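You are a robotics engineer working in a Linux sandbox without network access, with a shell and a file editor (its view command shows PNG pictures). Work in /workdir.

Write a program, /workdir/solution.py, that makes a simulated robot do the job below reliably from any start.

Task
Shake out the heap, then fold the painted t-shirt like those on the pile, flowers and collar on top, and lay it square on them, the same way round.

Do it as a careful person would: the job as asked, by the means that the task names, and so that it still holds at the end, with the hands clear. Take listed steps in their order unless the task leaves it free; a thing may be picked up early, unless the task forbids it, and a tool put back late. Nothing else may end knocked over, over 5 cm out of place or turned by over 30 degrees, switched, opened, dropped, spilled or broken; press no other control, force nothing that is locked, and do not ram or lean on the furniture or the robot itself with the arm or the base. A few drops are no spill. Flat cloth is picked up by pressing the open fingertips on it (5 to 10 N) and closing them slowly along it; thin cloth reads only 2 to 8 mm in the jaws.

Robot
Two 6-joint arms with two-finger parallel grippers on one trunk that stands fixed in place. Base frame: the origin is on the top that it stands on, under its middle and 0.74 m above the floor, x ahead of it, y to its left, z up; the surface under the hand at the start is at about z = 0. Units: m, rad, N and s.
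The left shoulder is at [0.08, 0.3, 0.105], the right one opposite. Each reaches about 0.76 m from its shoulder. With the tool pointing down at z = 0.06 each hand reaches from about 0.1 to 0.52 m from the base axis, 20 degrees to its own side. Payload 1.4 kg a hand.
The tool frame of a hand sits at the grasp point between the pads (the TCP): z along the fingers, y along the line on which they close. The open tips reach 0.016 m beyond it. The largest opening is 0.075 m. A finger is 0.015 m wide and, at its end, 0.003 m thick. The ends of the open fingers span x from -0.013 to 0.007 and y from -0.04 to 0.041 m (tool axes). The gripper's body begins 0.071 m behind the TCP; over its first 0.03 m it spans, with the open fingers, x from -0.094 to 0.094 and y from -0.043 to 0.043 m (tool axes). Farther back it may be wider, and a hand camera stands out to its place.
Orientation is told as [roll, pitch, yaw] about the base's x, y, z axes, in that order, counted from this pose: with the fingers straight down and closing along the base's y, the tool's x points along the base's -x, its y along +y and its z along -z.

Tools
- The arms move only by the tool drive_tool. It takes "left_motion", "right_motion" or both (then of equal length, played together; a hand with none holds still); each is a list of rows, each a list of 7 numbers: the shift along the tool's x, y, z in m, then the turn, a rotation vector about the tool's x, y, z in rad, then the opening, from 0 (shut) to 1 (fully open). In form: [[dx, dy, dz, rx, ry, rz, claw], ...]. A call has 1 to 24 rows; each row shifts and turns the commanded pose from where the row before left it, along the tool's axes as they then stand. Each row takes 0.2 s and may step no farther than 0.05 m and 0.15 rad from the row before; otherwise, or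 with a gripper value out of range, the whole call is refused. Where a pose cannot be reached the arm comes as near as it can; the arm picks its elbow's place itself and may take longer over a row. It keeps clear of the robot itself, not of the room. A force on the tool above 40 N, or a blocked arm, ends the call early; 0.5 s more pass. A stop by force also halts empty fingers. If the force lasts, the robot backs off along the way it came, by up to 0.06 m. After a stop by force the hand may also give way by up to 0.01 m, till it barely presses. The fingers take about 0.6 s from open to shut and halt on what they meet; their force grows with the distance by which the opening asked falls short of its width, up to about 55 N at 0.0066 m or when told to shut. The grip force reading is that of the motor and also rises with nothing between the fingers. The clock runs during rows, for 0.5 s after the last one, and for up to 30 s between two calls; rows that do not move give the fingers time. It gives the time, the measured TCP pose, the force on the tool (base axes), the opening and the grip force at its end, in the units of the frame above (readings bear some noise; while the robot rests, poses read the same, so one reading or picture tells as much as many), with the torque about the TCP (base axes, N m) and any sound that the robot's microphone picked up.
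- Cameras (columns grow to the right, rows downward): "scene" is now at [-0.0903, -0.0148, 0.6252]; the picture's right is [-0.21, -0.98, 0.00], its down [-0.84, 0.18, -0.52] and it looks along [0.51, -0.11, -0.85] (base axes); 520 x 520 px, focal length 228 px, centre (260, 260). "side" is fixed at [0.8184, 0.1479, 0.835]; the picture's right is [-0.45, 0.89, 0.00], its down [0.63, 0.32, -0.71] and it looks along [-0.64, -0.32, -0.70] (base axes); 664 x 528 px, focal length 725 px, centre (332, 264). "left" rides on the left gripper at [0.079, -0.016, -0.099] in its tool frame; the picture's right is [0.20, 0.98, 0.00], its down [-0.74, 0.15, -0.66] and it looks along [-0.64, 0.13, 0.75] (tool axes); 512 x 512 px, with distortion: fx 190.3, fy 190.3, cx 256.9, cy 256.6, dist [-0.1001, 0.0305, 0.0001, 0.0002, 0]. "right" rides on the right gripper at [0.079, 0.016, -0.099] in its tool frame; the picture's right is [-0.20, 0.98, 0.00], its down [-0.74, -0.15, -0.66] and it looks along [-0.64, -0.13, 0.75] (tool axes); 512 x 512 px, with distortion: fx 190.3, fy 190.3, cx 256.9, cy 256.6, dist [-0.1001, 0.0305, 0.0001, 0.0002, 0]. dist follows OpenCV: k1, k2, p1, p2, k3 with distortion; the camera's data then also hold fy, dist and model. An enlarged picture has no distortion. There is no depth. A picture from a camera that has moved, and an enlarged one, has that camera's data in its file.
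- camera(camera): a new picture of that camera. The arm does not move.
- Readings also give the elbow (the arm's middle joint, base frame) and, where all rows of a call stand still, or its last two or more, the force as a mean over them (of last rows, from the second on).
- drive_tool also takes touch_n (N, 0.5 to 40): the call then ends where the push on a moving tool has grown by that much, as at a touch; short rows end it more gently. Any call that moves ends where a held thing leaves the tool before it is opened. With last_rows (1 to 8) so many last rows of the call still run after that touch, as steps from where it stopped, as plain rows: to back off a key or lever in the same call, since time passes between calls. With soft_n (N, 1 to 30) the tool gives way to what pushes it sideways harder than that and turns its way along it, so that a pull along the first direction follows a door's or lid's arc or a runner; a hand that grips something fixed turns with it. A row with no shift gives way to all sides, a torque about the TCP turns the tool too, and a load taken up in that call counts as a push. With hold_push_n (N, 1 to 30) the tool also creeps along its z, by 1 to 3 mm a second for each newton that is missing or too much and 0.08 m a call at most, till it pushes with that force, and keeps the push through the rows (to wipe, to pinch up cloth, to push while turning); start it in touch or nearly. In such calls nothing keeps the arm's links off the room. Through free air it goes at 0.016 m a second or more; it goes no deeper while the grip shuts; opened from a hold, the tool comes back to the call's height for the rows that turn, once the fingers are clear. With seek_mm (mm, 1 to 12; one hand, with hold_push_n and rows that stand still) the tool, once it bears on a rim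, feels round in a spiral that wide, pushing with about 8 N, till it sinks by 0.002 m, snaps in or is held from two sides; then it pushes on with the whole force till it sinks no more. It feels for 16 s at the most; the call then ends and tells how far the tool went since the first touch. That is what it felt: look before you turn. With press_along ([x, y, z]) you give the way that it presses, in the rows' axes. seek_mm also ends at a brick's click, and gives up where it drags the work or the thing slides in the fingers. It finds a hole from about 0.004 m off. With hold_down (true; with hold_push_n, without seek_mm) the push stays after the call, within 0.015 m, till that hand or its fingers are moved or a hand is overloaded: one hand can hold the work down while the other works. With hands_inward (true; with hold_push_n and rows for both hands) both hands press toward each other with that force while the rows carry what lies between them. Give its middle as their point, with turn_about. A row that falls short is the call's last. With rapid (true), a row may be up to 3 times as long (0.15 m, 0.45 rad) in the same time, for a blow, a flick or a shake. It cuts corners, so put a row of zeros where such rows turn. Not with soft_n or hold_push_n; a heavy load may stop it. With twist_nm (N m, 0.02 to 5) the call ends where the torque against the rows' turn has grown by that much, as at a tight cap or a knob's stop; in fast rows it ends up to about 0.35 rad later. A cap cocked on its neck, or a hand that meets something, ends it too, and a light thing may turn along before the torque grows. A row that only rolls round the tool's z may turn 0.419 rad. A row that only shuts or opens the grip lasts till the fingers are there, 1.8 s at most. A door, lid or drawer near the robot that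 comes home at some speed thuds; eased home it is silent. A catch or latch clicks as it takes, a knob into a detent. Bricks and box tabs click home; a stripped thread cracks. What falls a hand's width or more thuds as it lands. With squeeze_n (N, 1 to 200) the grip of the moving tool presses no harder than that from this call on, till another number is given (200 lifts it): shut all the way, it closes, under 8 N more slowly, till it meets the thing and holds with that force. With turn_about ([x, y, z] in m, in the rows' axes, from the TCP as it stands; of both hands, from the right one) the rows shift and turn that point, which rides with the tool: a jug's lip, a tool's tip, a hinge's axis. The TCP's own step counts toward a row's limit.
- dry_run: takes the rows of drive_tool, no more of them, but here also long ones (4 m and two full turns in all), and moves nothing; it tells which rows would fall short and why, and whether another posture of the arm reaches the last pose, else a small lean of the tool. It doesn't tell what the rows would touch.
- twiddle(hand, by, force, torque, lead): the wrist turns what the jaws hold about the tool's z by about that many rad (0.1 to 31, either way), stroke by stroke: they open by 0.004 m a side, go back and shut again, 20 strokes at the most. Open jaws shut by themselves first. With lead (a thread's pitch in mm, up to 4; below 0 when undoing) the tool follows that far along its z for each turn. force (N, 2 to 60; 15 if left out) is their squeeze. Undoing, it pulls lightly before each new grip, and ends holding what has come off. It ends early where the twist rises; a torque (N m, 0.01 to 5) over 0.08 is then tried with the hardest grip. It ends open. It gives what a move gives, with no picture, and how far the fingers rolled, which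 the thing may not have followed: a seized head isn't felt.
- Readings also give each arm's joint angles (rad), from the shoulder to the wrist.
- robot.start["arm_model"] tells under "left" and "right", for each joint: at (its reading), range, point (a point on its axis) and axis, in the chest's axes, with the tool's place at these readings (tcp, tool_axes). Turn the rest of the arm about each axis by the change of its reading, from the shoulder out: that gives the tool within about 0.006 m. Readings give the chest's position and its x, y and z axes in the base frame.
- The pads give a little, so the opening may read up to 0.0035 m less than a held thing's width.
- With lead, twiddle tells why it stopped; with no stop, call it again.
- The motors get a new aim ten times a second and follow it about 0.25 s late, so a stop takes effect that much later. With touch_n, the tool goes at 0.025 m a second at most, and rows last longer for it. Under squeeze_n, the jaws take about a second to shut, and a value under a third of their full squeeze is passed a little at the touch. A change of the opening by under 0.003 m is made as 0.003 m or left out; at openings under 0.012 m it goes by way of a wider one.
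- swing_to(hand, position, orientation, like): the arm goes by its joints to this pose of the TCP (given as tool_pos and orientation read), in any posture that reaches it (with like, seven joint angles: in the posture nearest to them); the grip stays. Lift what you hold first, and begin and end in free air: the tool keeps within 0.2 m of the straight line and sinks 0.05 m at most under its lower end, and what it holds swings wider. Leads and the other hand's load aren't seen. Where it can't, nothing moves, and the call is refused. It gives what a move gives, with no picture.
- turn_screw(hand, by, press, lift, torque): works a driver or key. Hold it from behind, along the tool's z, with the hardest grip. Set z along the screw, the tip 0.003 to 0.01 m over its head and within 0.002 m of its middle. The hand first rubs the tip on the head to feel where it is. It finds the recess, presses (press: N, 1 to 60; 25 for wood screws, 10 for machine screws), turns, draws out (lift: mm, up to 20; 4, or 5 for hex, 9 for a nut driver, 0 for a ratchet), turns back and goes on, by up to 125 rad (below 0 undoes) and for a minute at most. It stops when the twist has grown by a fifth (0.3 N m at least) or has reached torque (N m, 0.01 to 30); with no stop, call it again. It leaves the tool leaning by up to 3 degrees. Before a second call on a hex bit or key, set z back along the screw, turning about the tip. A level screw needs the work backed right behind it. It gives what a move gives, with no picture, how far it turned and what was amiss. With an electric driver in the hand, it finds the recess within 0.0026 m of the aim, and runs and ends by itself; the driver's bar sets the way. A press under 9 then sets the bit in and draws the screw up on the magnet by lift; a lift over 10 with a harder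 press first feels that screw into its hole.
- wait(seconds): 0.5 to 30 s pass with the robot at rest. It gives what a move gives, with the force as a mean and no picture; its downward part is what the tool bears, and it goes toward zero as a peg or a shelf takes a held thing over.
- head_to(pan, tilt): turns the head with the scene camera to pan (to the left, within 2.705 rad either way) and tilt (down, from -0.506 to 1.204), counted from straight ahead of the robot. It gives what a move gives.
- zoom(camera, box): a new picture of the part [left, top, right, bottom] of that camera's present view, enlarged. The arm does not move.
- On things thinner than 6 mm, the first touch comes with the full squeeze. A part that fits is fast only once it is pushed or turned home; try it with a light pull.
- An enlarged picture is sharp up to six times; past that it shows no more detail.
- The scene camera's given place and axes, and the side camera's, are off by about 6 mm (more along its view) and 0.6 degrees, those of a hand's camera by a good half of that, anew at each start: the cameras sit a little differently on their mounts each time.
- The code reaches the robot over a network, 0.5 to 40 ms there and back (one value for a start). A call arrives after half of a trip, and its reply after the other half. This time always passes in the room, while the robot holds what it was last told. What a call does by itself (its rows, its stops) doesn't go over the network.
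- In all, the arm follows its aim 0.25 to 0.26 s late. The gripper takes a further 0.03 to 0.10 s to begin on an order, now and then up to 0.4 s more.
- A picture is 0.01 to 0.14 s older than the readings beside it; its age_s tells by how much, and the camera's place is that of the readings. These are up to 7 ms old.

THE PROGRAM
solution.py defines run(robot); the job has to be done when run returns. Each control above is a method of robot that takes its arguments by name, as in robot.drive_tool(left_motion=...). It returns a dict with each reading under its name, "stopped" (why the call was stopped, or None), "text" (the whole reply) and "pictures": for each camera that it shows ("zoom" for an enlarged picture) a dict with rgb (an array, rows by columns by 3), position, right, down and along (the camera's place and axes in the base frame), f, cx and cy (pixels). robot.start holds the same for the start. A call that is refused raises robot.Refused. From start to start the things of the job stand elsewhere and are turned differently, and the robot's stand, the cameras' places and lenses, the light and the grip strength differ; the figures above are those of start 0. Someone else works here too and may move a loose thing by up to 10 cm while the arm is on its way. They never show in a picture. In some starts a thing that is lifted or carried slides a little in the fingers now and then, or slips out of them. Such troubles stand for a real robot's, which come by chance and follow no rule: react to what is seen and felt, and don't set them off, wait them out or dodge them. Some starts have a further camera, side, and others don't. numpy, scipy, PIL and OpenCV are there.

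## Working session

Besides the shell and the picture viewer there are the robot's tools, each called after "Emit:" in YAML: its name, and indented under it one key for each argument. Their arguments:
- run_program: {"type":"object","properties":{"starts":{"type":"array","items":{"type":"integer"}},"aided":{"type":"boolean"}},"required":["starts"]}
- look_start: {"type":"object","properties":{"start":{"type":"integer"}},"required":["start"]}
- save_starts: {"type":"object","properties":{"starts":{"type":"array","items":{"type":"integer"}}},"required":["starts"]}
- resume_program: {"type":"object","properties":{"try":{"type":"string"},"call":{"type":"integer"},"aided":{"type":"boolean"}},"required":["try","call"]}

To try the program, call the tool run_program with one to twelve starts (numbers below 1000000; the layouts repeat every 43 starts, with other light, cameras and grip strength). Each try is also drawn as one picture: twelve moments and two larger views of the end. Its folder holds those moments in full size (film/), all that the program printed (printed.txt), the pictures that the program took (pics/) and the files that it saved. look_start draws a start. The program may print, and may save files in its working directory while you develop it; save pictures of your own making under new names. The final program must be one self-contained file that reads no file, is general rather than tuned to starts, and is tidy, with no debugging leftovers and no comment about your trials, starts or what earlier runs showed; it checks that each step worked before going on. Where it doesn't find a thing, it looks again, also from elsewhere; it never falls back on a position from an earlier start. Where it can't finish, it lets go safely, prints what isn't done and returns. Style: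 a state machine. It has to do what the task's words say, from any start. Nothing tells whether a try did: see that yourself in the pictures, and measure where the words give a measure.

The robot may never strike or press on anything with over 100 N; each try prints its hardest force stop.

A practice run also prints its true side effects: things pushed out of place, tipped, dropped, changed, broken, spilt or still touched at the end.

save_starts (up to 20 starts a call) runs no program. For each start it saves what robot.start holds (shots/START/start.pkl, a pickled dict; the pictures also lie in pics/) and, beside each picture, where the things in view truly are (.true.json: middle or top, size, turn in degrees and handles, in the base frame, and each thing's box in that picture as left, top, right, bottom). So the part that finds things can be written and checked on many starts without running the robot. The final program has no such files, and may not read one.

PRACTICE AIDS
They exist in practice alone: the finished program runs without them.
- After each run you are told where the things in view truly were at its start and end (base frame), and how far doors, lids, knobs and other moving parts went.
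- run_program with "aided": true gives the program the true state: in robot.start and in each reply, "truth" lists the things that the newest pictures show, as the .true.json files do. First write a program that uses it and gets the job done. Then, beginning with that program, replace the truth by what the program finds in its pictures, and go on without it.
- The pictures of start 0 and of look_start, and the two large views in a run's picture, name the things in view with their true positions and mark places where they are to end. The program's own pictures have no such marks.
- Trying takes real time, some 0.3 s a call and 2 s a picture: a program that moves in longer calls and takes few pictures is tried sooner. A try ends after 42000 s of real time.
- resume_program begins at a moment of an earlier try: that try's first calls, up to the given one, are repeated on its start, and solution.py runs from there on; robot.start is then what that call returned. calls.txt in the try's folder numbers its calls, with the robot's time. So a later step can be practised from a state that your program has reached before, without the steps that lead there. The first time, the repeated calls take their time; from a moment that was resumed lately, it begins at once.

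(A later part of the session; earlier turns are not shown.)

```bash
cd /workdir/dev; cat p4.py
```

```text
# ---------------------------------------------------------- handling cloth

Grip = namedtuple("Grip", "point axes")
Route = namedtuple("Route", "cost side poses heights ends_on_pile")


class Sight:
    """The shirt in one view: its cells, its outline, the part of that which is clear of hidden places, and its tips."""

    def __init__(self, view, mask, hidden):
        self.view, self.grid, self.mask, self.hidden = view, view.grid, mask, hidden
        self.middle = self.grid.xy[mask].mean(0)
        self.rim = self.grid.outline(mask)
        self.edge = self.rim[self.grid.sample(self.grid.depth(hidden), self.rim) < -0.005]
        disc = np.mgrid[-1:1.01:0.2, -1:1.01:0.2].reshape(2, -1).T
        disc = disc[norm(disc) < 1.01] * 0.04
        covered = self.grid.sample(mask, self.rim[:, None] + disc)
        share = ndimage.uniform_filter1d(covered.mean(1), 5, mode="wrap")
        peaks = np.flatnonzero((share == ndimage.minimum_filter1d(share, 25, mode="wrap")) & (share < 0.43))
        self.corners = []
        for i in peaks[np.argsort(share[peaks])]:
            if all(norm(self.rim[i] - corner[0]) > 0.015 for corner in self.corners):
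                self.corners.append((self.rim[i], unit(covered[i] @ disc), share[i]))


class Box:
    """The rectangle round a folded shirt: its frame, whose y points to the collar, its half sizes, and how well the shirt keeps to it."""

    def __init__(self, rim, collar):
        angle, low, high = self.bounds(rim, collar)
        self.frame, self.collar = Site(spun((low + high) / 2, angle), angle), across(heading(angle))
        self.width, self.length = (high - low) / 2
        self.fill = cv2.contourArea(rim.astype(np.float32)) / np.prod(high - low)
        self.bulge = np.abs(self.frame.own(rim)[:, 0]).max() - self.width

    @staticmethod
    def bounds(rim, collar):
        angle = bearing(collar) - np.pi / 2
        for _ in range(3):
            x, y = spun(rim, -angle).T
            levels = np.linspace(*np.percentile(y, [25, 80]), 12)
            middles = [(near.min() + near.max()) / 2 for near in (x[np.abs(y - level) < 0.006] for level in levels)]
            angle -= np.arctan(np.polyfit(levels, middles, 1)[0])
        return angle, *np.percentile(spun(rim, -angle), [4, 96], axis=0)

    def fits(self):
        return 0.165 < 2 * self.width < 0.21 and 0.39 < 2 * self.length < 0.46 and self.fill > 0.85 and self.bulge < 0.02


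class Packet(Box):
    """The rectangle round the shirt once it is folded in half, set by its fold, since the collar's end may lie loose."""

    @staticmethod
    def bounds(rim, collar):
        angle = bearing(collar) - np.pi / 2
        for reach in (0.05, 0.03, 0.02):
            x, y = spun(rim, -angle).T
            left, right = np.percentile(x[y < y.min() + 0.09], [12, 88])
            central = np.abs(x - (left + right) / 2) < 0.06
            fold = central & (y < np.percentile(y[central], 15) + reach)
            turned, angle = angle, angle + np.arctan(np.polyfit(x[fold], y[fold], 1)[0])
        return turned, np.array([left, np.median(y[fold])]), np.array([right, np.percentile(y, 96)])

    def fits(self):
        return 0.16 < 2 * self.width < 0.215 and 0.19 < 2 * self.length < 0.275 and self.fill > 0.75 and self.bulge < 0.035


class Site:
    """A place and direction on the table at which a move, told in its own frame, is made."""

    def __init__(self, origin, angle):
        self.origin, self.angle = origin, np.asarray(angle)

    def __call__(self, points):
        points = np.asarray(points, float)
        if self.angle.ndim:
            points = points[..., None, :]
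        return at(self.origin + spun(points[..., :2], self.angle), points[..., 2])

    def own(self, points):
        return spun(points[..., :2] - self.origin, -self.angle)

    def ways(self, ways):
        return {hand: self(way) for hand, way in ways.items()}


class Haul:
    """Ways for both hands to draw the folded shirt by its fold over the table and up onto the pile.

    A pose is the shirt's middle and its angle; side tells which side of it the left hand holds.
    """
    CORNERS = np.array([(x, y, 0) for x in (-0.09, 0.09) for y in (-0.115, 0.0, 0.105)])
    # The way up: the distance left to go, the fingertips' height, the share left of a sideways offset, overshot to draw
    # the tail in line, and the height that is added to let a tail that lags far to one side swing under the hands.
    CLIMB = np.array([(0.28, 0.1, 1, 0.07), (0.2, 0.115, 0.25, 0.065), (0.12, 0.135, -0.2, 0.035), (0.034, 0.125, -0.15, 0.005),
                      (0.011, 0.093, 0, 0), (0.0, 0.065, 0, 0)])
    STOPS = np.mgrid[0.15:0.66:0.035, -0.5:0.4:0.035, -np.pi:3.1:np.pi / 12].reshape(3, -1).T
    REGRIP = 4.0

    def __init__(self, bench):
        self.bench, pile = bench, bench.pile
        offsets = np.linspace(-0.16, 0.16, 17)
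        middles = Site(pile.middle, pile.angle)(np.stack(np.broadcast_arrays(offsets * self.CLIMB[:, 2:3], self.CLIMB[:, :1], 0), -1))
        climbs = at(middles[..., :2], pile.angle)
        strains = np.minimum(*[self.strain(climbs[0], side) for side in (1, -1)])
        self.climb = climbs[:, (strains + 0.5 * self.cramped(climbs[0]) + 30 * np.abs(offsets)).argmin()]

    def lag(self, poses):
        """How far to the side the shirt's tail ends if it follows the poses like a trailer."""
        frames = Site(poses[:, :2], poses[:, 2])
        heads, tail = frames([0, -0.1, 0]), frames([0, 0.03, 0])[0]
        for head in np.vstack(np.linspace(heads[:-1], heads[1:], 8, axis=1)):
            tail = head + (tail - head) / max(norm(tail - head) / 0.13, 1)
        return abs((tail - head)[:2] @ heading(poses[-1, 2]))

    @staticmethod
    def unwound(poses, side):
        """The poses with the angles that they are reached at without crossing the arms."""
        return at(poses, side * np.pi / 2 + wrap(poses[..., 2] - side * np.pi / 2))

    @staticmethod
    def tips(hand, points):
        """Where fingertips must be to hold cloth at points: far out they point outward, and there their reach ends."""
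        outward = points[..., :2] - BASE[hand]
        short = np.interp(norm(outward), [0.5, 0.72, 0.791, 0.991], [0.0, 0.014, 0.014, 0.214])
        return points - at(outward * (short / norm(outward))[..., None], 0)

    def strain(self, poses, side, z=0.04):
        """How hard it is for the arms to hold the shirt in poses."""
        site = Site(poses[:, :2], poses[:, 2])
        points = {hand: site([0.07 * side * SIDE[hand], -0.1, z]) for hand in HANDS}
        line = self.unwound(poses, side)[:, 2] - side * np.pi / 2
        crossed = sum((SIDE[hand] * (bearing(point[:, :2] - BASE[hand]) - line) - 1.35).clip(0) for hand, point in points.items())
        return 8 * crossed ** 2 + sum(self.bench.reach.cost(hand, self.tips(hand, point)) for hand, point in points.items())

    def cramped(self, poses):
        return self.bench.unfit(Site(poses[:, :2], poses[:, 2])(self.CORNERS)).sum(0)

    def costs(self, starts, ends, side):
        """How bad it is to go straight between poses; the shirt follows best forward, less well sideways and not backward."""
        poses = np.linspace(*np.broadcast_arrays(self.unwound(starts, side), self.unwound(ends, side)), 6)
        steps = np.diff(poses, axis=0)
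        aside, back = np.moveaxis(spun(steps[..., :2], -poses[1:, :, 2] + steps[..., 2] / 2), -1, 0)
        sliding = 2 * np.abs(aside - 0.06 * steps[..., 2]) + 0.5 * np.abs(back) + 30 * back.clip(0) + 0.6 * np.abs(steps[..., 2])
        later = poses[1:].reshape(-1, 3)
        return sliding.sum(0) + 0.5 * (self.strain(later, side) + self.cramped(later)).reshape(5, -1).max(0)

    def onward(self, poses, side):
        """How bad it is to go straight from poses to the pile and up on it."""
        return self.costs(poses, self.climb[0], side) + 0.5 * self.strain(self.climb[2:], side, 0.12).max()

    def trouble(self, poses):
        return np.minimum(self.onward(poses, 1), self.onward(poses, -1)).clip(None, 2 * self.REGRIP)

    def routes(self, pose, pinching):
        """Routes from a pose, the best first, given each side's cost to pinch."""
        firsts = {side: 0.4 * pinching[side] + self.costs(pose, self.STOPS, side) for side in (1, -1)}
        seconds = {side: self.onward(self.STOPS, side) for side in (1, -1)}
        regrip = {side: self.REGRIP + self.strain(self.STOPS, side, 0.0) for side in (1, -1)}
        options = [(side, side == then, firsts[side] + seconds[then] + (side != then) * regrip[then]) for side in (1, -1) for then in (1, -1)]
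        for _ in range(9):
            side, onto, costs = min(options, key=lambda option: option[2].min())
            stop, cost = self.STOPS[costs.argmin()], costs.min()
            print('  route', side, onto, stop, round(costs.min(), 1))
            costs += 2 * (norm((self.STOPS - stop) * [1, 1, 0.15]) < 0.08) + 0.7
            marks = self.unwound(np.array([pose, stop, self.climb[0]][:2 + onto]), side)
            poses = np.vstack([np.linspace(here, there, 2 + int(norm((there - here) * [1, 1, 0.2]) / 0.11))[1:] for here, there in zip(marks, marks[1:])])
            heights = np.full(len(poses), 0.025)
            if onto:
                poses = np.vstack([poses, self.unwound(self.climb, side)[1:]])
                climb = self.CLIMB[:, 1] + self.CLIMB[:, 3] * np.interp(self.lag(np.vstack([pose, poses])), [0.025, 0.04], [0, 1])
                heights = np.r_[np.linspace(climb[0], self.CLIMB[0, 1], len(heights))[::-1], climb[1:]]
            yield Route(cost, side, np.vstack([marks[0], poses]), np.r_[0.025, heights], onto)


class Bench:
    """The robot at its table: what it sees, and the moves that it makes with cloth."""
    PRESS, JAW = 7.0, 0.04
    # The way of a fold: its share and height as parts of the whole shift, then a share of the last stroke and a rise.
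    ARCH = np.array([(0, 0, 0, 0), (0.1, 0.16, 0, 0), (0.3, 0.33, 0, 0), (0.5, 0.32, 0, 0), (0.7, 0.18, 0, 0), (0.87, 0.06, 0, 0),
                     (1, 0, 0, 0), (1, 0, 0.6, 0.002), (1, 0, 1, 0.05)])

    def __init__(self, robot):
        self.eye = Eye(robot)
        self.room, self.grid = self.eye.room, self.eye.GRID
        self.arms = Arms(robot, self.eye)
        self.reach = Reach(self.room)
        self.pile = self.gauge = None
        self.holding, self.botched = set(), []

    def look(self):
        view = self.eye.view()
        self.pile.follow(view)
        table = self.room.inside(self.grid.xy) > -0.15
        hidden = self.pile.mask(self.grid)
        parts = blobs(morph(view.cloth & table & ~hidden, cv2.MORPH_OPEN, 2), 1500)
        if not parts:
            raise Setback("the shirt is not to be seen")
        return Sight(view, parts[0], hidden)

    def grips(self, *choices, slack=1.1):
        """Poses to pinch in and their cost, the best first; a choice gives each hand a point and a way of closing."""
        found = []
        for spots in choices:
            options = {hand: (self.arms.aim(hand)[0][None], self.arms.aim(hand)[1][None], np.zeros(1), np.ones(1)) for hand in HANDS}
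            for hand, (point, closing) in spots.items():
                axes, costs = self.arms.pinch_options(hand, point, closing, slack)
                costs += 100 * (self.room.inside(point) < 0.02) + 100 * (self.pile.distance(point) < 0.025 and point[2] < self.pile.HEIGHT)
                costs += sum(1.5 * ((axes * old[hand].axes).sum((1, 2)) > 2.7) for old in self.botched if hand in old and norm(old[hand].point - point) < 0.03)
                options[hand] = np.array([point, point + 0.04 * UP]), axes, costs, axes[:, :2, 1] @ closing > 0
            left, right = options["left"], options["right"]
            gaps = apart((left[0][:, None, None], left[1][:, None]), (right[0][:, None, None], right[1])).min(0)
            costs = left[2][:, None] + right[2] + 1200 * (0.026 - gaps).clip(0) + 12 * (0.05 - gaps).clip(0)
            flips = 2 * left[3][:, None] + right[3]
            for flip in np.unique(flips):
                best = np.unravel_index(np.where(flips == flip, costs, np.inf).argmin(), costs.shape)
                found.append(({hand: Grip(spots[hand][0], options[hand][1][i]) for hand, i in zip(HANDS, best) if hand in spots}, costs[best]))
        return sorted(found, key=lambda each: each[1])

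    @staticmethod
    def either_way(*spots):
        return [dict(zip(HANDS, order)) for order in (spots, spots[::-1])]

    def best_course(self, choices, course):
        """Of the ways to pinch, the one that best allows the course to follow: the cost, the grips and the course's goals."""
        plans = []
        for grips, cost in choices:
            if cost < min(choices[0][1] + 5, 14):
                goals, more = self.arms.attitudes(*course(grips))
                lifted = leg(**{hand: (grip.point + 0.025 * UP, grip.axes, None) for hand, grip in grips.items()})
                fault = self.arms.plan([lifted, *through(goals)], 1)[2]
                plans += [(cost + 0.25 * more + 300 * fault, grips, goals)] * int(fault < 0.014)
                print('  course', round(cost, 1), round(more, 1), round(fault, 3), [attitude(h, *grips[h][:2]).round(1).tolist() for h in HANDS])
        if not plans:
            raise Setback("the hands have no room for the next move")
        return min(plans, key=lambda plan: plan[0])

    def rough_costs(self, spots, slack):
        """Roughly what it costs to pinch with both hands, for many pairs of points and ways of closing."""
        (left, costs), (right, more) = (self.arms.pinch_options(hand, *spots[hand], slack, True) for hand in HANDS)
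        gaps = apart((spots["left"][0][:, None, None], left[:, :, None]), (spots["right"][0][:, None, None], right[:, None]))
        return (costs[:, :, None] + more[:, None] + 600 * (0.03 - gaps).clip(0)).min((1, 2))

    def pinch(self, grips, least=0.001):
        """Press the open fingertips on the cloth, close them slowly along it, lift a little and check how much they hold."""
        arms = self.arms
        self.botched.append(grips)
        arms.travel(**{hand: (point + 0.055 * UP, axes, self.JAW) for hand, (point, axes) in grips.items()})
        aims = {hand: (point + at(point - arms.pose(hand)[0], 0), axes) for hand, (point, axes) in grips.items()}

        def above(height):
            return {hand: (point + height * UP, axes, None) for hand, (point, axes) in aims.items()}

        def pressed(share, jaw=None):
            return {hand: (*arms.pressing(hand, *aim, share * self.PRESS), jaw) for hand, aim in aims.items()}

        self.holding |= set(grips)
        arms.press(leg(0.02, **above(0.006)), leg(rows=3, **pressed(0.9)))
        try:
            arms.press(leg(rows=7, **pressed(1.15, 0.0)), leg(rows=2, **pressed(1.0)))
        except Setback:
            arms.press(leg(rows=3, **pressed(1.0, 0.0)))
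        arms.press(leg(0.02, **above(0.025)))
        self.check_hold(least)
        self.botched.clear()

    def check_hold(self, least=0.001):
        if any(self.arms.width(hand) < least for hand in self.holding):
            raise Setback("a hand holds too little cloth")

    def release(self, *hands, rise=0.06):
        """Let go, and draw the fingers back and up."""
        def each(back, slant=0, jaw=None):
            aims = {hand: self.arms.aim(hand) for hand in hands}
            return {hand: (point + 0.003 * UP + back * unit(0.6 * UP - slant * axes[:, 2]), None, jaw) for hand, (point, axes) in aims.items()}

        self.arms.move_best([leg(rows=4, **each(0, jaw=0.03)), leg(0.03, **each(share * rise, slant))]
                            for share, slant in ((1, 1), (1, 0), (0.5, 1), (0.5, 0), (0, 0)))
        self.holding -= set(hands)

    def unfit(self, xy):
        """How bad a place on the table is for cloth to lie."""
        xy = xy[..., :2]
        feet = np.minimum(np.minimum(norm(xy - BASE["left"]), norm(xy - BASE["right"])), norm(xy)) - 0.06
        walls = self.room.from_walls(xy)
        room = np.array([self.pile.distance(xy) - 0.01, feet, self.room.inside(xy), walls - 0.03, xy[..., 0] - 0.04])
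        return (30 * (-room).clip(0) + 2 * (0.04 - room).clip(0, 0.04)).sum(0)

    def sites(self, ways, cloth, angles, later, trouble):
        """Sites at which the hands can follow their ways, the cloth finds room and later points are in reach."""
        x, y, angle = (a.ravel() for a in np.meshgrid(np.arange(0.12, 0.56, 0.015), np.arange(-0.33, 0.34, 0.015), angles))
        origin, costs = np.c_[x, y], 0.5 * np.hypot(x - 0.3, y)

        def reaching(site, points):
            return sum(np.min([self.reach.cost(hand, site(each)) for hand in HANDS if key != OTHER[hand]], 0).max(0)
                       for key, each in points.items())

        def cramped(site):
            spots = [site(point) for each in later.values() for point in each]
            return sum(150 * (0.04 - np.minimum(self.pile.distance(spot), self.room.inside(spot) + 0.01)).clip(0) for spot in spots)

        def crowded(site):
            points = {hand: site(ways[hand]) if hand in ways else self.arms.aim(hand)[0] for hand in HANDS}
            return 50 * crowding(*[(point, self.holding_axes(hand, point)) for hand, point in points.items()]).max(0)

        for term, keep in ((lambda site: reaching(site, {hand: way[[0, -1]] for hand, way in ways.items()}), 12000),
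                           (lambda site: reaching(site, ways) + 2.5 * reaching(site, later) + cramped(site) + self.unfit(site(cloth)).sum(0), 1200),
                           (trouble, 400), (crowded, 400)):
            for part in np.array_split(np.arange(len(costs)), 24):
                costs[part] += term(Site(origin[part], angle[part]))
            best = np.argsort(costs)[:keep]
            origin, angle, costs = origin[best], angle[best], costs[best]
        penalties = np.zeros(len(costs))
        for _ in range(10):
            best = (costs + penalties).argmin()
            yield Site(origin[best], angle[best]), costs[best]
            penalties += 0.5 * (norm(origin - origin[best]) + 0.2 * np.abs(angle - angle[best]) < 0.035)

    def site(self, ways, cloth, angles, later, trouble=lambda site: 0):
        """The best of the sites whose ways the arms can really take, and its cost."""
        tried = []
        for site, cost in self.sites(ways, np.array(cloth), np.radians(angles), later, trouble):
            extra = 200 * self.arms.plan(self.along(site.ways(ways)), 1)[2]
            tried.append((site, cost + extra))
            if extra < 0.3:
                break
        return min(tried, key=lambda each: each[1])

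    @staticmethod
    def holding_axes(hand, point):
        """Axes for hanging cloth, the fingers pointing the more outward the higher and farther they are."""
        tilt = np.minimum(2.4 * point[..., 2] + 3 * (norm(point[..., :2] - BASE[hand]) - 0.48).clip(0), 1.3)
        return tool_axes(hand, point, tilt[..., None] * [1, 0, 0])

    def along(self, ways, step=0.06):
        """Legs that take held cloth through each hand's points."""
        return [leg(step, **{hand: (point, self.holding_axes(hand, point), None) for hand, point in zip(ways, points)})
                for points in zip(*ways.values())]

    def hoist(self, ways):
        """Lift held cloth to the first points of the ways, straight or else by going up them backward."""
        heres = {hand: self.arms.aim(hand)[0] for hand in ways}
        last = len(next(iter(ways.values()))) - 1
        routes = []
        for join in dict.fromkeys((last // 2, 1, 0, last)):
            for rise in (0.12, 0.04):
                first = {hand: (at(here + 0.15 * (ways[hand][join] - here), here[2] + rise), None, None) for hand, here in heres.items()}
                routes.append([leg(0.07, **first), *self.along({hand: way[join::-1] for hand, way in ways.items()}, 0.07)])
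        self.arms.move_best(routes)
        self.check_hold()

    def shake(self, way, times):
        """Jerk the hanging cloth to and fro along a way."""
        aims = {hand: self.arms.aim(hand) for hand in self.holding}
        back, rest = ({hand: (*each, None) for hand, each in goals.items()} for goals in (aims, dict.fromkeys(aims, (None, None))))
        jerks = [{hand: (point + size * unit(way - drop * UP), axes, None) for hand, (point, axes) in aims.items()}
                 for size, drop in ((0.1, 0.2), (0.07, 0.5), (0.05, 1.0))]
        self.arms.move_best(through([jerk, back, rest], 0.14) * times for jerk in jerks)
        self.check_hold()

    def onto(self, poses, ways):
        """The ways, with a start put before them on which the hands swing round from their poses and rise where there is room."""
        left, right = (np.array([poses[hand][0], ways[hand][0]]) for hand in HANDS)
        angles = wrap(bearing(left - right) - np.pi / 2) + np.pi / 2
        shares, options = np.array([0.0, 0.25, 0.6]), []
        angle, span = (np.interp(shares, [0, 1], ends) for ends in (angles, norm(left - right)))
        for power, early, out in np.mgrid[0.8:2.1:0.6, 0:0.31:0.3, 0:0.11:0.05].reshape(3, -1).T:
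            middle = (left + right)[0] / 2 + np.outer(shares + early * (shares > 0), np.diff(left + right, axis=0) / 2) + np.outer(shares > 0, [out, 0, 0])
            start = {hand: at(middle[:, :2] + SIDE[hand] * span[:, None] / 2 * heading(angle), np.interp(shares ** power, [0, 1], ends[:, 2]))
                     for hand, ends in zip(HANDS, (left, right))}
            options.append((sum(self.reach.cost(hand, start[hand][1:] + nudge).sum() for hand in HANDS for nudge in ([0, 0, 0], [-0.03, 0, 0.02]))
                            + 0.1 * power + 0.2 * early + out, start))
        start = min(options, key=lambda option: option[0])[1]
        return {hand: np.vstack([start[hand], ways[hand]]) for hand in HANDS}

    def slung(self, poses, holds, ways):
        """The course from poses onto two ways and along them, with the cloth between the hands untwisted.

        A hold is the axes in which a hand has pinched, with the direction in which the cloth runs from there to the other hand.
        """
        ways = self.onto(poses, ways)
        edges = ways["left"] - ways["right"]
        edges /= norm(edges)[:, None]
        wishes = {}
        for hand, (axes, run) in holds.items():
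            fingers = Rotation.from_rotvec(-np.minimum(2.4 * ways[hand][:, 2:], 1.2) * edges).apply(-UP)
            held, hung = (np.stack([edge, down, np.cross(edge, down)], -1) for edge, down in ((at(run, 0), -UP), (-SIDE[hand] * edges, fingers)))
            wishes[hand] = np.concatenate([poses[hand][1][None], (hung @ held.T @ axes)[1:]])
        return ways, wishes

    @staticmethod
    def widened(goals, by):
        """The goals with the hands farther apart."""
        return [{hand: (point + by / 2 * unit(point - each[OTHER[hand]][0]), *rest) for hand, (point, *rest) in each.items()} for each in goals]

    def tauten(self, goal, most, step):
        """Draw the hands apart from a goal till the cloth between them is taut; gives how much farther than the goal's that is."""
        span, extra = norm(goal["left"][0] - goal["right"][0]), 0.0
        while True:
            self.arms.move(*through(self.widened([goal], extra), 0.05))
            self.check_hold()
            held_back = span + extra - norm(self.arms.pose("left")[0] - self.arms.pose("right")[0])
            if held_back > 0.014 or span + extra >= most:
                return extra - 2 * max(held_back - 0.018, 0)
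            extra = min(extra + step, most - span + 1e-6)

    @staticmethod
    def anchor(grip, way):
        """The point by which a grip holds the cloth that lies a certain way from it, once the fingers have gathered the rest."""
        return grip.point + at(way * (0.02 * abs(grip.axes[:2, 1] @ way) + 0.007 * abs(across(grip.axes[:2, 1]) @ way)), 0)

    def fold(self, choices, target, stroke, twist=0.0):
        """Pinch the cloth, carry the held points over and down to their targets, twisted outward, and stroke them open in letting go."""
        shares, heights, strokes, rises = self.ARCH.T[..., None]
        onward = unit(sum(target(grip.point) - grip.point for grip in choices[0][0].values())[:2])
        leaning = Rotation.from_rotvec(0.8 * shares * at(across(onward), 0)).as_matrix()

        def course(grips):
            shifts = {hand: target(self.anchor(grip, onward)) - grip.point for hand, grip in grips.items()}
            twists = {hand: twist * np.sign((grips[OTHER[hand]].point - grip.point)[:2] @ across(onward)) for hand, grip in grips.items()}
            ways = {hand: grips[hand].point + shares * shift + stroke * strokes * at(onward, 0) + (0.02 + heights * norm(shift) + rises) * UP
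                    for hand, shift in shifts.items()}
            return ({hand: self.pile.over(way) for hand, way in ways.items()},
                    {hand: leaning @ turn(2, twists[hand] * shares[:, 0]) @ grip.axes for hand, grip in grips.items()})

        _, grips, goals = self.best_course(choices, course)
        self.pinch(grips)
        self.arms.move(*through(goals[:-3]))
        self.arms.move_true(*through(goals[-3:-2]))
        self.check_hold()
        self.arms.move_true(leg(rows=3, **{hand: (point, axes, 0.03) for hand, (point, axes, _) in goals[-3].items()}), *through(goals[-2:], 0.02))
        self.holding = set()

    def put_down(self):
        """Lower whatever the hands hold toward the middle of the table and let it go."""
        arms = self.arms
        heres = {hand: arms.aim(hand)[0] for hand in self.holding}
        try:
            if any(here[2] > 0.12 and arms.width(hand) > 0.001 for hand, here in heres.items()):
                spots = {hand: np.array([0.28, 0.12 * SIDE[hand] * (len(heres) - 1), 0.1]) for hand in heres}
                arms.move_best([self.along({hand: [at(here + share * (spots[hand] - here), 0.1), spots[hand]]
                                            for hand, here in heres.items()}) for share in (0.9, 0.5, 0.0)])
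        finally:
            if heres:
                self.release(*heres, rise=0.04)
```

```bash
cd /workdir/dev; cat p2.py
```

```text
# ------------------------------------------------------------------ vision

class Grid:
    """A view from straight above: rows run against x, columns against y."""

    def __init__(self, x_range, y_range, step):
        self.step = step
        self.corner = np.array([x_range[1], y_range[1]])
        rows, cols = np.mgrid[:round((x_range[1] - x_range[0]) / step), :round((y_range[1] - y_range[0]) / step)]
        self.xy = self.corner - step * np.stack([rows, cols], -1)
        self.shape = rows.shape

    def cell(self, xy):
        return (self.corner - np.asarray(xy)[..., :2]) / self.step

    def sample(self, image, xy):
        cell = np.moveaxis(self.cell(xy), -1, 0)
        flat = ndimage.map_coordinates(image.astype(np.float32, copy=False), cell.reshape(2, -1), order=1, mode="nearest")
        return flat.reshape(cell.shape[1:])

    def fill(self, polygon):
        mask = np.zeros(self.shape, np.uint8)
        cv2.fillPoly(mask, [np.round(self.cell(polygon)[:, ::-1] * 16).astype(np.int32)], 1, shift=4)
        return mask > 0

    def depth(self, mask):
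        """Signed distance to the mask's rim, positive inside."""
        inner, outer = (cv2.distanceTransform(m.astype(np.uint8), cv2.DIST_L2, 5) for m in (mask, ~mask))
        return np.where(mask, inner - 0.5, 0.5 - outer).clip(-1e3, 1e3) * np.float32(self.step)

    def outline(self, mask):
        """The largest outer contour, counterclockwise from above."""
        contours = cv2.findContours(mask.astype(np.uint8), cv2.RETR_EXTERNAL, cv2.CHAIN_APPROX_NONE)[0]
        return self.corner - self.step * max(contours, key=cv2.contourArea)[:, 0, ::-1]

    def area(self, mask):
        return mask.sum() * self.step ** 2


def camera_axes(picture):
    return np.array([picture["right"], picture["down"], picture["along"]]).T


def project(picture, points, error=np.zeros(6)):
    """Pixels of points; error is the turn and shift of the camera on its mount, in its own axes."""
    rays = ((points - picture["position"]) @ camera_axes(picture) - error[3:]) @ Rotation.from_rotvec(error[:3]).as_matrix()
    return rays[..., :2] / rays[..., 2:].clip(1e-3) * picture["f"] + [picture["cx"], picture["cy"]]


def top_view(picture, grid, z=0.0, error=np.zeros(6)):
    """The picture laid on a level plane, and where on that plane it shows anything."""
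    pixels = project(picture, np.dstack([grid.xy, np.full(grid.shape, z)]), error).astype(np.float32)
    height, width = picture["rgb"].shape[:2]
    seen = ((pixels > 0) & (pixels < [width - 1, height - 1])).all(-1)
    return cv2.remap(picture["rgb"], pixels, None, cv2.INTER_LINEAR, borderMode=cv2.BORDER_REPLICATE), seen


def hues(rgb, blur=1.0):
    """Blueness and greenness, which shade does not change."""
    red, green, blue = np.moveaxis(np.log(cv2.GaussianBlur(rgb.astype(np.float32), (0, 0), blur) + 8), -1, 0)
    return blue - red, green - (blue + red) / 2


def blobs(mask, least):
    """The connected parts of at least so many cells, the largest first."""
    count, labels, stats, _ = cv2.connectedComponentsWithStats(mask.astype(np.uint8))
    order = 1 + np.argsort(-stats[1:, cv2.CC_STAT_AREA])
    return [labels == i for i in order if stats[i, cv2.CC_STAT_AREA] >= least]


def morph(mask, operation, radius):
    kernel = cv2.getStructuringElement(cv2.MORPH_ELLIPSE, (2 * radius + 1, 2 * radius + 1))
    return cv2.morphologyEx(mask.astype(np.uint8), operation, kernel) > 0


def find_table(pictures):
    """The room around the table, and the blueness of the table top in this light; the later pictures count first."""
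    grid = Grid((-0.8, 1.2), (-1.0, 1.0), 0.006)
    rgb, seen = top_view(pictures[0], grid)
    for picture in pictures[1:]:
        more, shown = top_view(picture, grid)
        rgb[shown], seen = more[shown], seen | shown
    blue, green = hues(rgb, 1.5)
    x, y = np.moveaxis(grid.xy, -1, 0)
    near = seen & (np.abs(x - 0.08) < 0.1) & (np.abs(y) < 0.18) & (blue < np.median(blue[seen]) + 0.15)
    near &= rgb[..., 1] > 0.7 * np.median(rgb[..., 1][near])
    table_blue = np.median(blue[near])
    blue, green = blue - table_blue, green - np.median(green[near])
    lit = seen & (rgb[..., 1] > 0.6 * np.median(rgb[..., 1][near])) & (blue < 0.12)
    votes = np.where((blue > -0.09) & (green > -0.028), 1.0, -1.0)[lit][::3]
    points = grid.xy[lit][::3]

    def rectangle(angle):
        normals = np.array([heading(angle + k * np.pi / 2) for k in range(4)])
        spans, offsets, steps = points @ normals.T, np.full(4, 0.3), np.arange(0, 1.2, 0.005)
        for k in list(range(4)) * 2:
            within = (np.delete(spans - offsets, k, 1) < 0).all(1)
            gain = np.cumsum(np.histogram(spans[within, k], steps, weights=votes[within])[0])
            offsets[k] = steps[1 + np.argmax(gain)]
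        return votes[(spans < offsets).all(1)].sum(), angle, normals, offsets

    rough = max(map(rectangle, np.radians(np.arange(0, 90, 5))), key=lambda r: r[0])[1]
    normals, offsets = max(map(rectangle, rough + np.radians(np.arange(-3, 3.1, 0.5))), key=lambda r: r[0])[2:]
    beyond = grid.xy @ normals.T - offsets
    walled = np.zeros(4, bool)
    for k in range(4):
        strip = (beyond[..., k] > 0.02) & (beyond[..., k] < 0.1) & (np.delete(beyond, k, -1) < 0).all(-1)
        walled[k] = (blue[strip & seen] < -0.1).sum() <= 0.15 * (strip & seen).sum()
    return Room(normals, offsets, walled), table_blue


def find_fingertip(picture, tip, pointing):
    """The pixel where the shut fingers end, as a sharp dark wedge near the given point; None if unclear."""
    expected = project(picture, tip)
    way = unit(expected - project(picture, tip - 0.05 * pointing))
    millimetre = np.array([way, across(way)]) * 0.001 * picture["f"] / norm(tip - picture["position"])
    pixels = expected + np.moveaxis(np.mgrid[-50:50:0.5, -50:50:0.5], 0, -1) @ millimetre
    light = np.log(cv2.GaussianBlur(picture["rgb"].max(2).astype(np.float32), (0, 0), 1.5) + 8)
    light = cv2.remap(light, pixels.astype(np.float32), None, cv2.INTER_LINEAR, borderMode=cv2.BORDER_REPLICATE)

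    def beside(ahead, aside):
        return light[44 + 2 * ahead:156 + 2 * ahead, 44 + 2 * aside:156 + 2 * aside]

    inside = np.max([beside(-1, 0), beside(-3, -1), beside(-3, 1), beside(-6, 0), beside(-12, 0), beside(-20, 0)], 0)
    ahead = np.min([beside(2, 0), beside(2, -4), beside(2, 4), beside(6, 0)], 0)
    flanks = np.min([beside(-2, -10), beside(-2, 10), beside(-7, -14), beside(-7, 14)], 0)
    contrast = np.minimum(ahead, flanks + 0.1) - inside
    if contrast.max() < 0.22:
        return None
    row, col = 44 + np.array(np.unravel_index(contrast.argmax(), contrast.shape))
    slope = np.gradient(light[row - 8:row - 3].mean(0))
    edges = col - 24 + np.argmin(slope[col - 24:col]), col + np.argmax(slope[col:col + 24])
    return pixels[row, sum(edges) // 2] if 8 < edges[1] - edges[0] < 30 else None


class Eye:
    """The scene camera, which looks at the table through enlarged pictures."""
    GRID = Grid((-0.16, 0.86), (-0.62, 0.62), 0.002)

    def __init__(self, robot):
        self.robot = robot
        self.error = np.zeros(6)
        self.room, self.table_blue = find_table([self.face(pan) for pan in (-1.6, 1.6, 0.0)])

    @property
    def place(self):
        return self.whole["position"] + camera_axes(self.whole) @ self.error[3:]

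    def face(self, pan=0.0, tilt=0.98):
        self.robot.head_to(pan=float(pan), tilt=tilt)
        self.whole = self.robot.camera(camera="scene")["pictures"]["scene"]
        return self.whole

    def close_up(self, points):
        """An enlarged picture that holds all the points."""
        pixels = project(self.whole, np.asarray(points), self.error)
        size = np.array(self.whole["rgb"].shape[1::-1])
        half = np.minimum(np.ptp(pixels, axis=0).max() / 2 + 2, size / 2)
        middle = np.clip((pixels.min(0) + pixels.max(0)) / 2, half, size - half)
        box = [float(v) for v in (*(middle - half), *(middle + half))]
        return self.robot.zoom(camera="scene", box=box)["pictures"]["zoom"]

    def uncovered(self, points, balls, radii):
        """By what angle points stand clear of the balls in the picture."""
        rays, rims = points - self.whole["position"], balls - self.whole["position"]
        cosines = (rays / norm(rays)[..., None]) @ (rims / norm(rims)[:, None]).T
        return (np.arccos(cosines.clip(-1, 1)) - radii / norm(rims)).min(-1)

    def view(self, middle=(0.33, 0.0), radius=0.5):
        ring = [at(np.asarray(middle) + radius * heading(a), 0) for a in np.arange(12) * np.pi / 6]
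        return View(self, self.close_up(ring))

    def sees_flowers(self, points):
        """Whether there is yellow paint about the points."""
        picture = self.close_up(points)
        columns, rows = project(picture, points, self.error).T
        blue, green = (ndimage.map_coordinates(hue, [rows, columns], order=1) for hue in hues(picture["rgb"]))
        blue -= self.table_blue
        return np.mean((blue < -0.25) & (green > 0.08)) > 0.01 and np.mean(blue > 0.47) > 0.3

    def onto_table(self, points):
        """Where raised points seem to lie on the table."""
        return (self.place + (points - self.place) * self.place[2] / (self.place[2] - points[..., 2:]))[..., :2]

    def at_height(self, xy, z):
        """Where things at a height are that seem to lie on the table at xy."""
        return self.place[:2] + (xy - self.place[:2]) * (1 - z / self.place[2])


class View:
    """One picture laid on the table, split into cloth and painted flowers."""

    def __init__(self, eye, picture):
        self.grid, self.picture = eye.GRID, picture
        self.rgb, self.seen = top_view(picture, self.grid, 0.0, eye.error)
        blue, green = hues(self.rgb, 0.7)
        blue -= eye.table_blue
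        cloth = morph(self.seen & (blue > 0.47), cv2.MORPH_OPEN, 1)
        self.yellow = self.seen & (blue < -0.25) & (green > 0.08) & morph(cloth, cv2.MORPH_DILATE, 6)
        self.cloth = ndimage.binary_fill_holes(morph(cloth | self.yellow, cv2.MORPH_CLOSE, 2))


class Pile:
    """The folded shirts: a box whose own y axis points to the collar."""
    HEIGHT = 0.042

    def __init__(self, eye, view):
        self.eye = eye
        fits = []
        for part in blobs(view.cloth, 5000):
            flowers = eye.at_height(view.grid.xy[part & view.yellow], self.HEIGHT)
            if len(flowers) > 100:
                fits.append((*self.fit(view.grid, part), flowers))
        if not fits or min(fit[0] for fit in fits) > 0.007:
            raise Setback("the pile is not to be seen")
        _, (x, y, angle, width, length), flowers = min(fits, key=lambda fit: fit[0])
        if width > length:
            angle, width, length = angle + np.pi / 2, length, width
        self.angle = angle + np.pi * ((flowers.mean(0) - [x, y]) @ across(heading(angle)) > 0)
        self.middle, self.size = [x, y] + 0.004 * self.axes[:, 1], np.array([width + 0.008, length + 0.018])
        self.flowers, self.covered = (flowers[::len(flowers) // 80] - self.middle) @ self.axes, False

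    @property
    def axes(self):
        return turn(2, self.angle)[:2, :2]

    def shadow(self, x, y, angle, width, length, heights=(0.025, 0.038)):
        """Where the box's eight corners seem to lie on the table."""
        corners = np.array([[1, 1], [-1, 1], [-1, -1], [1, -1]]) * [width / 2, length / 2] @ turn(2, angle)[:2, :2].T + [x, y]
        return np.vstack([self.eye.onto_table(at(corners, z)) for z in heights])

    def fit(self, grid, part):
        rim = grid.outline(part)[::3]
        (x, y), (width, length), degrees = cv2.minAreaRect(self.eye.at_height(rim, self.HEIGHT / 2).astype(np.float32))

        def misfit(box):
            ways = np.array([heading(box[2] + k * np.pi / 2) for k in range(4)])
            return (rim @ ways.T - (self.shadow(*box) @ ways.T).max(0)).max(1)

        box = least_squares(misfit, [x, y, np.radians(degrees), width, length], loss="cauchy", f_scale=0.002, max_nfev=25).x
        return np.abs(misfit(box)).mean(), box

    def follow(self, view):
        """Find the pile again by its flowers, in case it has been moved, and note whether they are covered."""
        yellow = cv2.GaussianBlur(view.yellow.astype(np.float32), (0, 0), 1.0)

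        def shown(poses):
            flowers = poses[:, None, :2] + spun(self.flowers, poses[:, 2:])
            return view.grid.sample(yellow, self.eye.onto_table(at(flowers, self.HEIGHT))).mean(1)

        pose = np.r_[self.middle, self.angle]
        searches = [np.mgrid[-0.009:0.01:0.0015, -0.009:0.01:0.0015, -0.1:0.11:0.025]]
        if shown(pose[None])[0] < 0.55 and view.cloth[self.mask(view.grid, -0.015)].mean() < 0.98:
            searches.insert(0, np.mgrid[-0.128:0.13:0.008, -0.128:0.13:0.008, -0.6:0.61:0.15])
        for steps in searches:
            poses = pose + steps.reshape(3, -1).T
            shares = shown(poses)
            pose = poses[shares.argmax()]
        if shares.max() > 0.6:
            self.middle, self.angle = pose[:2], pose[2]
        self.covered = shares.max() < 0.3

    def mask(self, grid, margin=0.007):
        points = self.shadow(*self.middle, self.angle, *(self.size + 2 * margin), (0.0, 0.036))
        return grid.fill(cv2.convexHull(points.astype(np.float32))[:, 0])

    def points(self):
        """Points all over the top of the pile with one more shirt on it."""
        return at(self.middle + np.mgrid[-0.6:0.61:0.1, -0.6:0.61:0.1].reshape(2, -1).T * self.size @ self.axes.T, 0.05)

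    def distance(self, xy):
        """How far points lie from the pile; below zero on it."""
        return (np.abs((np.asarray(xy)[..., :2] - self.middle) @ self.axes) - self.size / 2).max(-1)

    def over(self, points):
        """The points, raised where fingertips would else run into the pile."""
        return at(points, np.maximum(points[..., 2], np.interp(self.distance(points), [0.025, 0.05], [self.HEIGHT + 0.023, 0])))

    def clearance(self, points):
        """How far points are from the pile with one more shirt on it."""
        return np.hypot(self.distance(points).clip(0), (points[..., 2] - self.HEIGHT - 0.025).clip(0))


class Gauge:
    """Measures cloth on the pile by matching pictures from three places of the head; the bare pile sets their errors."""
    GRID = Grid((-0.18, 0.18), (-0.18, 0.18), 0.00125)

    def __init__(self, eye, pile):
        self.eye, self.pile = eye, pile
        self.pan = bearing(pile.middle - [-0.16, 0.0])
        usual = eye.view(pile.middle, 0.2).picture
        pictures, cells, _ = self.pictures()
        top = (np.abs(self.GRID.xy) < [0.075, 0.095]).all(-1)
        self.errors = []
        for picture in pictures:
            def misfit(turns, blur):
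                error = eye.error + np.r_[0.01 * (turns - 1), 0, 0, 0]
                return self.texture(self.light(picture, cells, error) - self.light(usual, cells, eye.error), blur)[top]

            turns = np.ones(3)
            for blur in (8, 4, 2):
                turns = least_squares(misfit, turns, diff_step=0.03, max_nfev=8, args=(blur,)).x
            self.errors.append(eye.error + np.r_[0.01 * (turns - 1), 0, 0, 0])

    def pictures(self):
        """The three pictures, the grid's cells on top of the pile, and where the first picture is taken from."""
        pile, pictures, places = self.pile, [], []
        for pan, tilt in ((0.0, 0.25), (-0.8, 0.9), (0.8, 0.9)):
            self.eye.face(self.pan + pan, tilt)
            pictures.append(self.eye.close_up(at(pile.middle + 0.19 * heading(np.arange(8) * np.pi / 4), pile.HEIGHT)))
            places.append(self.eye.place)
        self.eye.face()
        return pictures, at(pile.middle + self.GRID.xy @ pile.axes.T, pile.HEIGHT), places[0]

    @staticmethod
    def colours(picture, points, error):
        return cv2.remap(picture["rgb"], project(picture, points, error).astype(np.float32), None, cv2.INTER_LINEAR, borderMode=cv2.BORDER_REPLICATE)

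    def light(self, *view):
        return np.log(self.colours(*view).sum(2, dtype=np.float32) + 24)

    @staticmethod
    def texture(light, blur):
        return cv2.GaussianBlur(light, (0, 0), blur) - cv2.GaussianBlur(light, (0, 0), 4 * blur)

    def measure(self):
        """Points of the cloth on the pile or sticking out from it, in the pile's frame, and which of them are yellow.

        The far flank cannot be seen, and is taken to fill half of the space hidden behind the top.
        """
        pictures, cells, place = self.pictures()

        def raised(z):
            return place + (cells - place) * (place[2] - z) / (place[2] - self.pile.HEIGHT)

        heights, matches = np.arange(0, 0.125, 0.0025), []
        for z in heights:
            textures = [self.texture(self.light(picture, raised(z), error), 0.8) for picture, error in zip(pictures, self.errors)]
            a, b, c = (each / np.sqrt(cv2.GaussianBlur(each ** 2, (0, 0), 2) + 1e-5) for each in textures)
            matches.append(cv2.GaussianBlur(a * b + b * c + c * a, (0, 0), 3))
        points = raised(ndimage.median_filter(heights[np.argmax(matches, 0)], 5)[..., None])
        blue, green = hues(self.colours(pictures[0], cells, self.errors[0]), 0.7)
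        blue -= self.eye.table_blue
        cloth = ndimage.binary_fill_holes(morph(blue > 0.47, cv2.MORPH_OPEN, 1))
        cloth &= (points[..., 2] > self.pile.HEIGHT + 0.005) | (self.pile.distance(points) > 0.012)
        cloth &= (np.max(matches, 0) > 1.0) | (self.pile.distance(points) < 0)
        sunk = [raised(points[..., 2:] - share * (points[..., 2:] - self.pile.HEIGHT).clip(0))[cloth] for share in (0, 0.15, 0.3, 0.45)]
        points, yellow = np.vstack(sunk), ((blue < -0.25) & (green > 0.08))[cloth]
        return at((points[:, :2] - self.pile.middle) @ self.pile.axes, points[:, 2]), np.pad(yellow, (0, 3 * len(yellow)))


class Verdict:
    """The cloth on the pile as the gauge has measured it: what keeps it from being neat, and where it can be taken."""
    GRID = Grid((-0.25, 0.25), (-0.25, 0.25), 0.0025)
    SIDES = heading(np.arange(4) * np.pi / 2)

    def __init__(self, pile, points, yellow):
        grid = self.GRID
        cells = tuple(np.round(grid.cell(points)).astype(int).clip(0, grid.shape[0] - 1).T)
        mask = np.zeros(grid.shape, bool)
        mask[cells] = True
        parts = blobs(morph(morph(mask, cv2.MORPH_CLOSE, 2), cv2.MORPH_OPEN, 3), 1200)
        if not parts:
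            raise Setback("the shirt is not on the pile")
        self.pile, self.rim, own = pile, grid.outline(parts[0]), parts[0][cells]
        self.points, flowers = points[own], points[own & yellow, :2]
        reaches = self.rim @ self.SIDES.T
        outer = (reaches - np.percentile(reaches, 90, axis=0)).argmax(1)
        edges = np.array([np.median(reaches[outer == k, k]) for k in range(4)])
        self.offsets = edges - np.tile(pile.size, 2) / 2
        self.bulges = reaches.max(0) - edges
        self.fill = grid.area(parts[0]) / np.prod(edges[:2] + edges[2:])
        self.top = np.percentile(self.points[:, 2], 98)
        self.flowers = np.abs(flowers.mean(0) - pile.flowers.mean(0)).max() if len(flowers) > 300 else np.inf
        self.measures = {"its edges are not on those of the pile": np.abs(self.offsets).max() / 0.02,
                         "it is not of the pile's size": np.abs(self.offsets[:2] + self.offsets[2:]).max() / 0.022,
                         "a part of it sticks out": (self.bulges / [0.017, 0.022, 0.017, 0.017]).max(),
                         "it is not square": (1 - self.fill) / 0.1,
                         "it is not smooth": (self.top - pile.HEIGHT) / 0.055,
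                         "its flowers do not show as on the pile": self.flowers / 0.065}

    def flaws(self, leeway):
        return [flaw for flaw, measure in self.measures.items() if not measure <= leeway]

    def holds(self):
        """Points on the cloth near its corners, with the way inward at each."""
        middle, pile = self.points[:, :2].mean(0), self.pile
        for way in heading(np.pi / 4 + np.arange(8) * np.pi / 4):
            tip = self.rim[(self.rim @ way).argmax()]
            inward = unit(middle - tip)
            point = tip + 0.035 * inward
            xy = pile.middle + pile.axes @ point
            if not -0.015 < pile.distance(xy) < 0.025:
                yield at(xy, (pile.HEIGHT + 0.004) * (pile.distance(xy) < 0)), pile.axes @ inward


class Lie:
    """How the shirt lies: its flat pattern, placed on the table and folded over along one line at most.

    The pattern's x runs across the shirt and its y from the hem up to the collar.
    """
    SPOTS = {"nape": (0.0, -0.015), "neck": (0.054, 0.0), "shoulder": (0.145, -0.032), "cuff": (0.25, -0.1),
             "undercuff": (0.2, -0.185), "armpit": (0.16, -0.165), "hem": (0.16, -0.43)}
    INWARD = {"shoulder": (-0.44, -0.9), "cuff": (-0.96, -0.27), "hem": (-0.71, 0.71)}
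    OUTLINE = np.array([*SPOTS.values(), *[(-x, y) for x, y in SPOTS.values()][:0:-1]])
    GRID = Grid((-0.5, 0.5), (-0.7, 0.3), 0.004)
    DEPTH = GRID.depth(GRID.fill(OUTLINE)) - 0.002
    RIM = GRID.outline(DEPTH > 0)[::6]

    def __init__(self, sight):
        grid, rim, corners = sight.grid, sight.rim, sight.corners
        self.rim = sight.edge[np.linspace(0, len(sight.edge) - 1, 90).astype(int)]
        self.grid, self.depth = grid, grid.depth(sight.mask | sight.hidden)
        hull = cv2.approxPolyDP(cv2.convexHull(rim.astype(np.float32)), 0.008, True)[:, 0]
        edges = np.roll(hull, -1, 0) - hull
        lines = [(bearing(-across(e)), (rim @ unit(-across(e))).max() - 0.004) for e in edges[np.argsort(-norm(edges))[:4]]]
        guesses = []
        for point, inward, _ in corners[:6]:
            for i in (3, 4, 6, -3, -4, -6):
                before, tip, after = self.OUTLINE[[i - 1, i, i + 1]]
                angle = bearing(inward) - bearing(unit(before - tip) + unit(after - tip))
                guesses += [(*(point - spun(tip, angle)), angle, *line) for line in [(0.0, 2.0), *lines]]
        fits = np.array(guesses or [(*rim[0], 0.0, 0.0, 2.0)])
        for count in (len(fits), len(fits), 60, 60, 20, 20, 20, 8, 8, 8, 8, 8):
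            gaps = self.gaps(fits[:count, None] + 0.003 * np.eye(6, 5, -1))
            slopes = (gaps[:, 1:] - gaps[:, :1]) / 0.003
            weighted = slopes / (1 + (gaps[:, :1] / (0.03 if count > 20 else 0.008)) ** 2)
            fits = fits[:count] - np.linalg.solve(weighted @ slopes.swapaxes(1, 2) + np.diag([0.3, 0.3, 0.02, 0.02, 0.3]),
                                                  weighted @ gaps[:, 0, :, None])[..., 0]
            misfits = np.abs(self.gaps(fits)).clip(0, 0.04).mean(-1)
            fits = fits[np.argsort(misfits)]
        self.fit, self.misfit = fits[0], misfits.min()

    @staticmethod
    def beyond(fit, xy):
        """How far points of the table lie beyond the fold, and their mirror images."""
        normal = heading(fit[..., 3:4])
        over = (xy * normal).sum(-1) - fit[..., 4:5]
        return over, xy - 2 * over[..., None] * normal

    @classmethod
    def placed(cls, fit, points):
        """Where points of the pattern lie on the table."""
        xy = spun(points, fit[..., 2:3]) + fit[..., None, :2]
        over, mirrored = cls.beyond(fit, xy)
        return np.where(over[..., None] > 0, mirrored, xy)

    @classmethod
    def within(cls, fit, xy):
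        """How deep points of the table lie in the unfolded pattern."""
        return cls.GRID.sample(cls.DEPTH, spun(xy - fit[..., None, :2], -fit[..., 2:3]))

    def gaps(self, fit):
        """How far the seen outline is from the model's, and the model's rim outside the seen cloth."""
        over, mirrored = self.beyond(fit, self.rim)
        inside = np.minimum(np.maximum(self.within(fit, self.rim), self.within(fit, mirrored)), -over)
        return np.concatenate([inside, self.grid.sample(self.depth, self.placed(fit, self.RIM)).clip(None, 0)], -1)

    def unfolded(self, point):
        return spun(point, self.fit[2]) + self.fit[:2]

    def turned_over(self, point):
        return self.beyond(self.fit, self.unfolded(point)[None])[0][0] > 0

    def lies_free(self, point):
        """Whether a point of the pattern has no other layer over or under it."""
        over, mirrored = self.beyond(self.fit, self.unfolded(point)[None])
        return abs(over[0]) < 0.05 or self.within(self.fit, mirrored)[0] < -0.012

    def side_fold(self):
        """The side (1 or -1) that is folded over about as far as on the pile, or None."""
        normal = heading(self.fit[3] - self.fit[2])
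        offset = self.fit[4] - heading(self.fit[3]) @ self.fit[:2]
        if abs(normal[0]) < 0.9:
            return None
        places = (offset - normal[1] * np.array([0.0, -0.43])) / normal[0]
        return np.sign(places[0]) if np.abs(np.abs(places) - 0.092).max() < 0.03 else None
```

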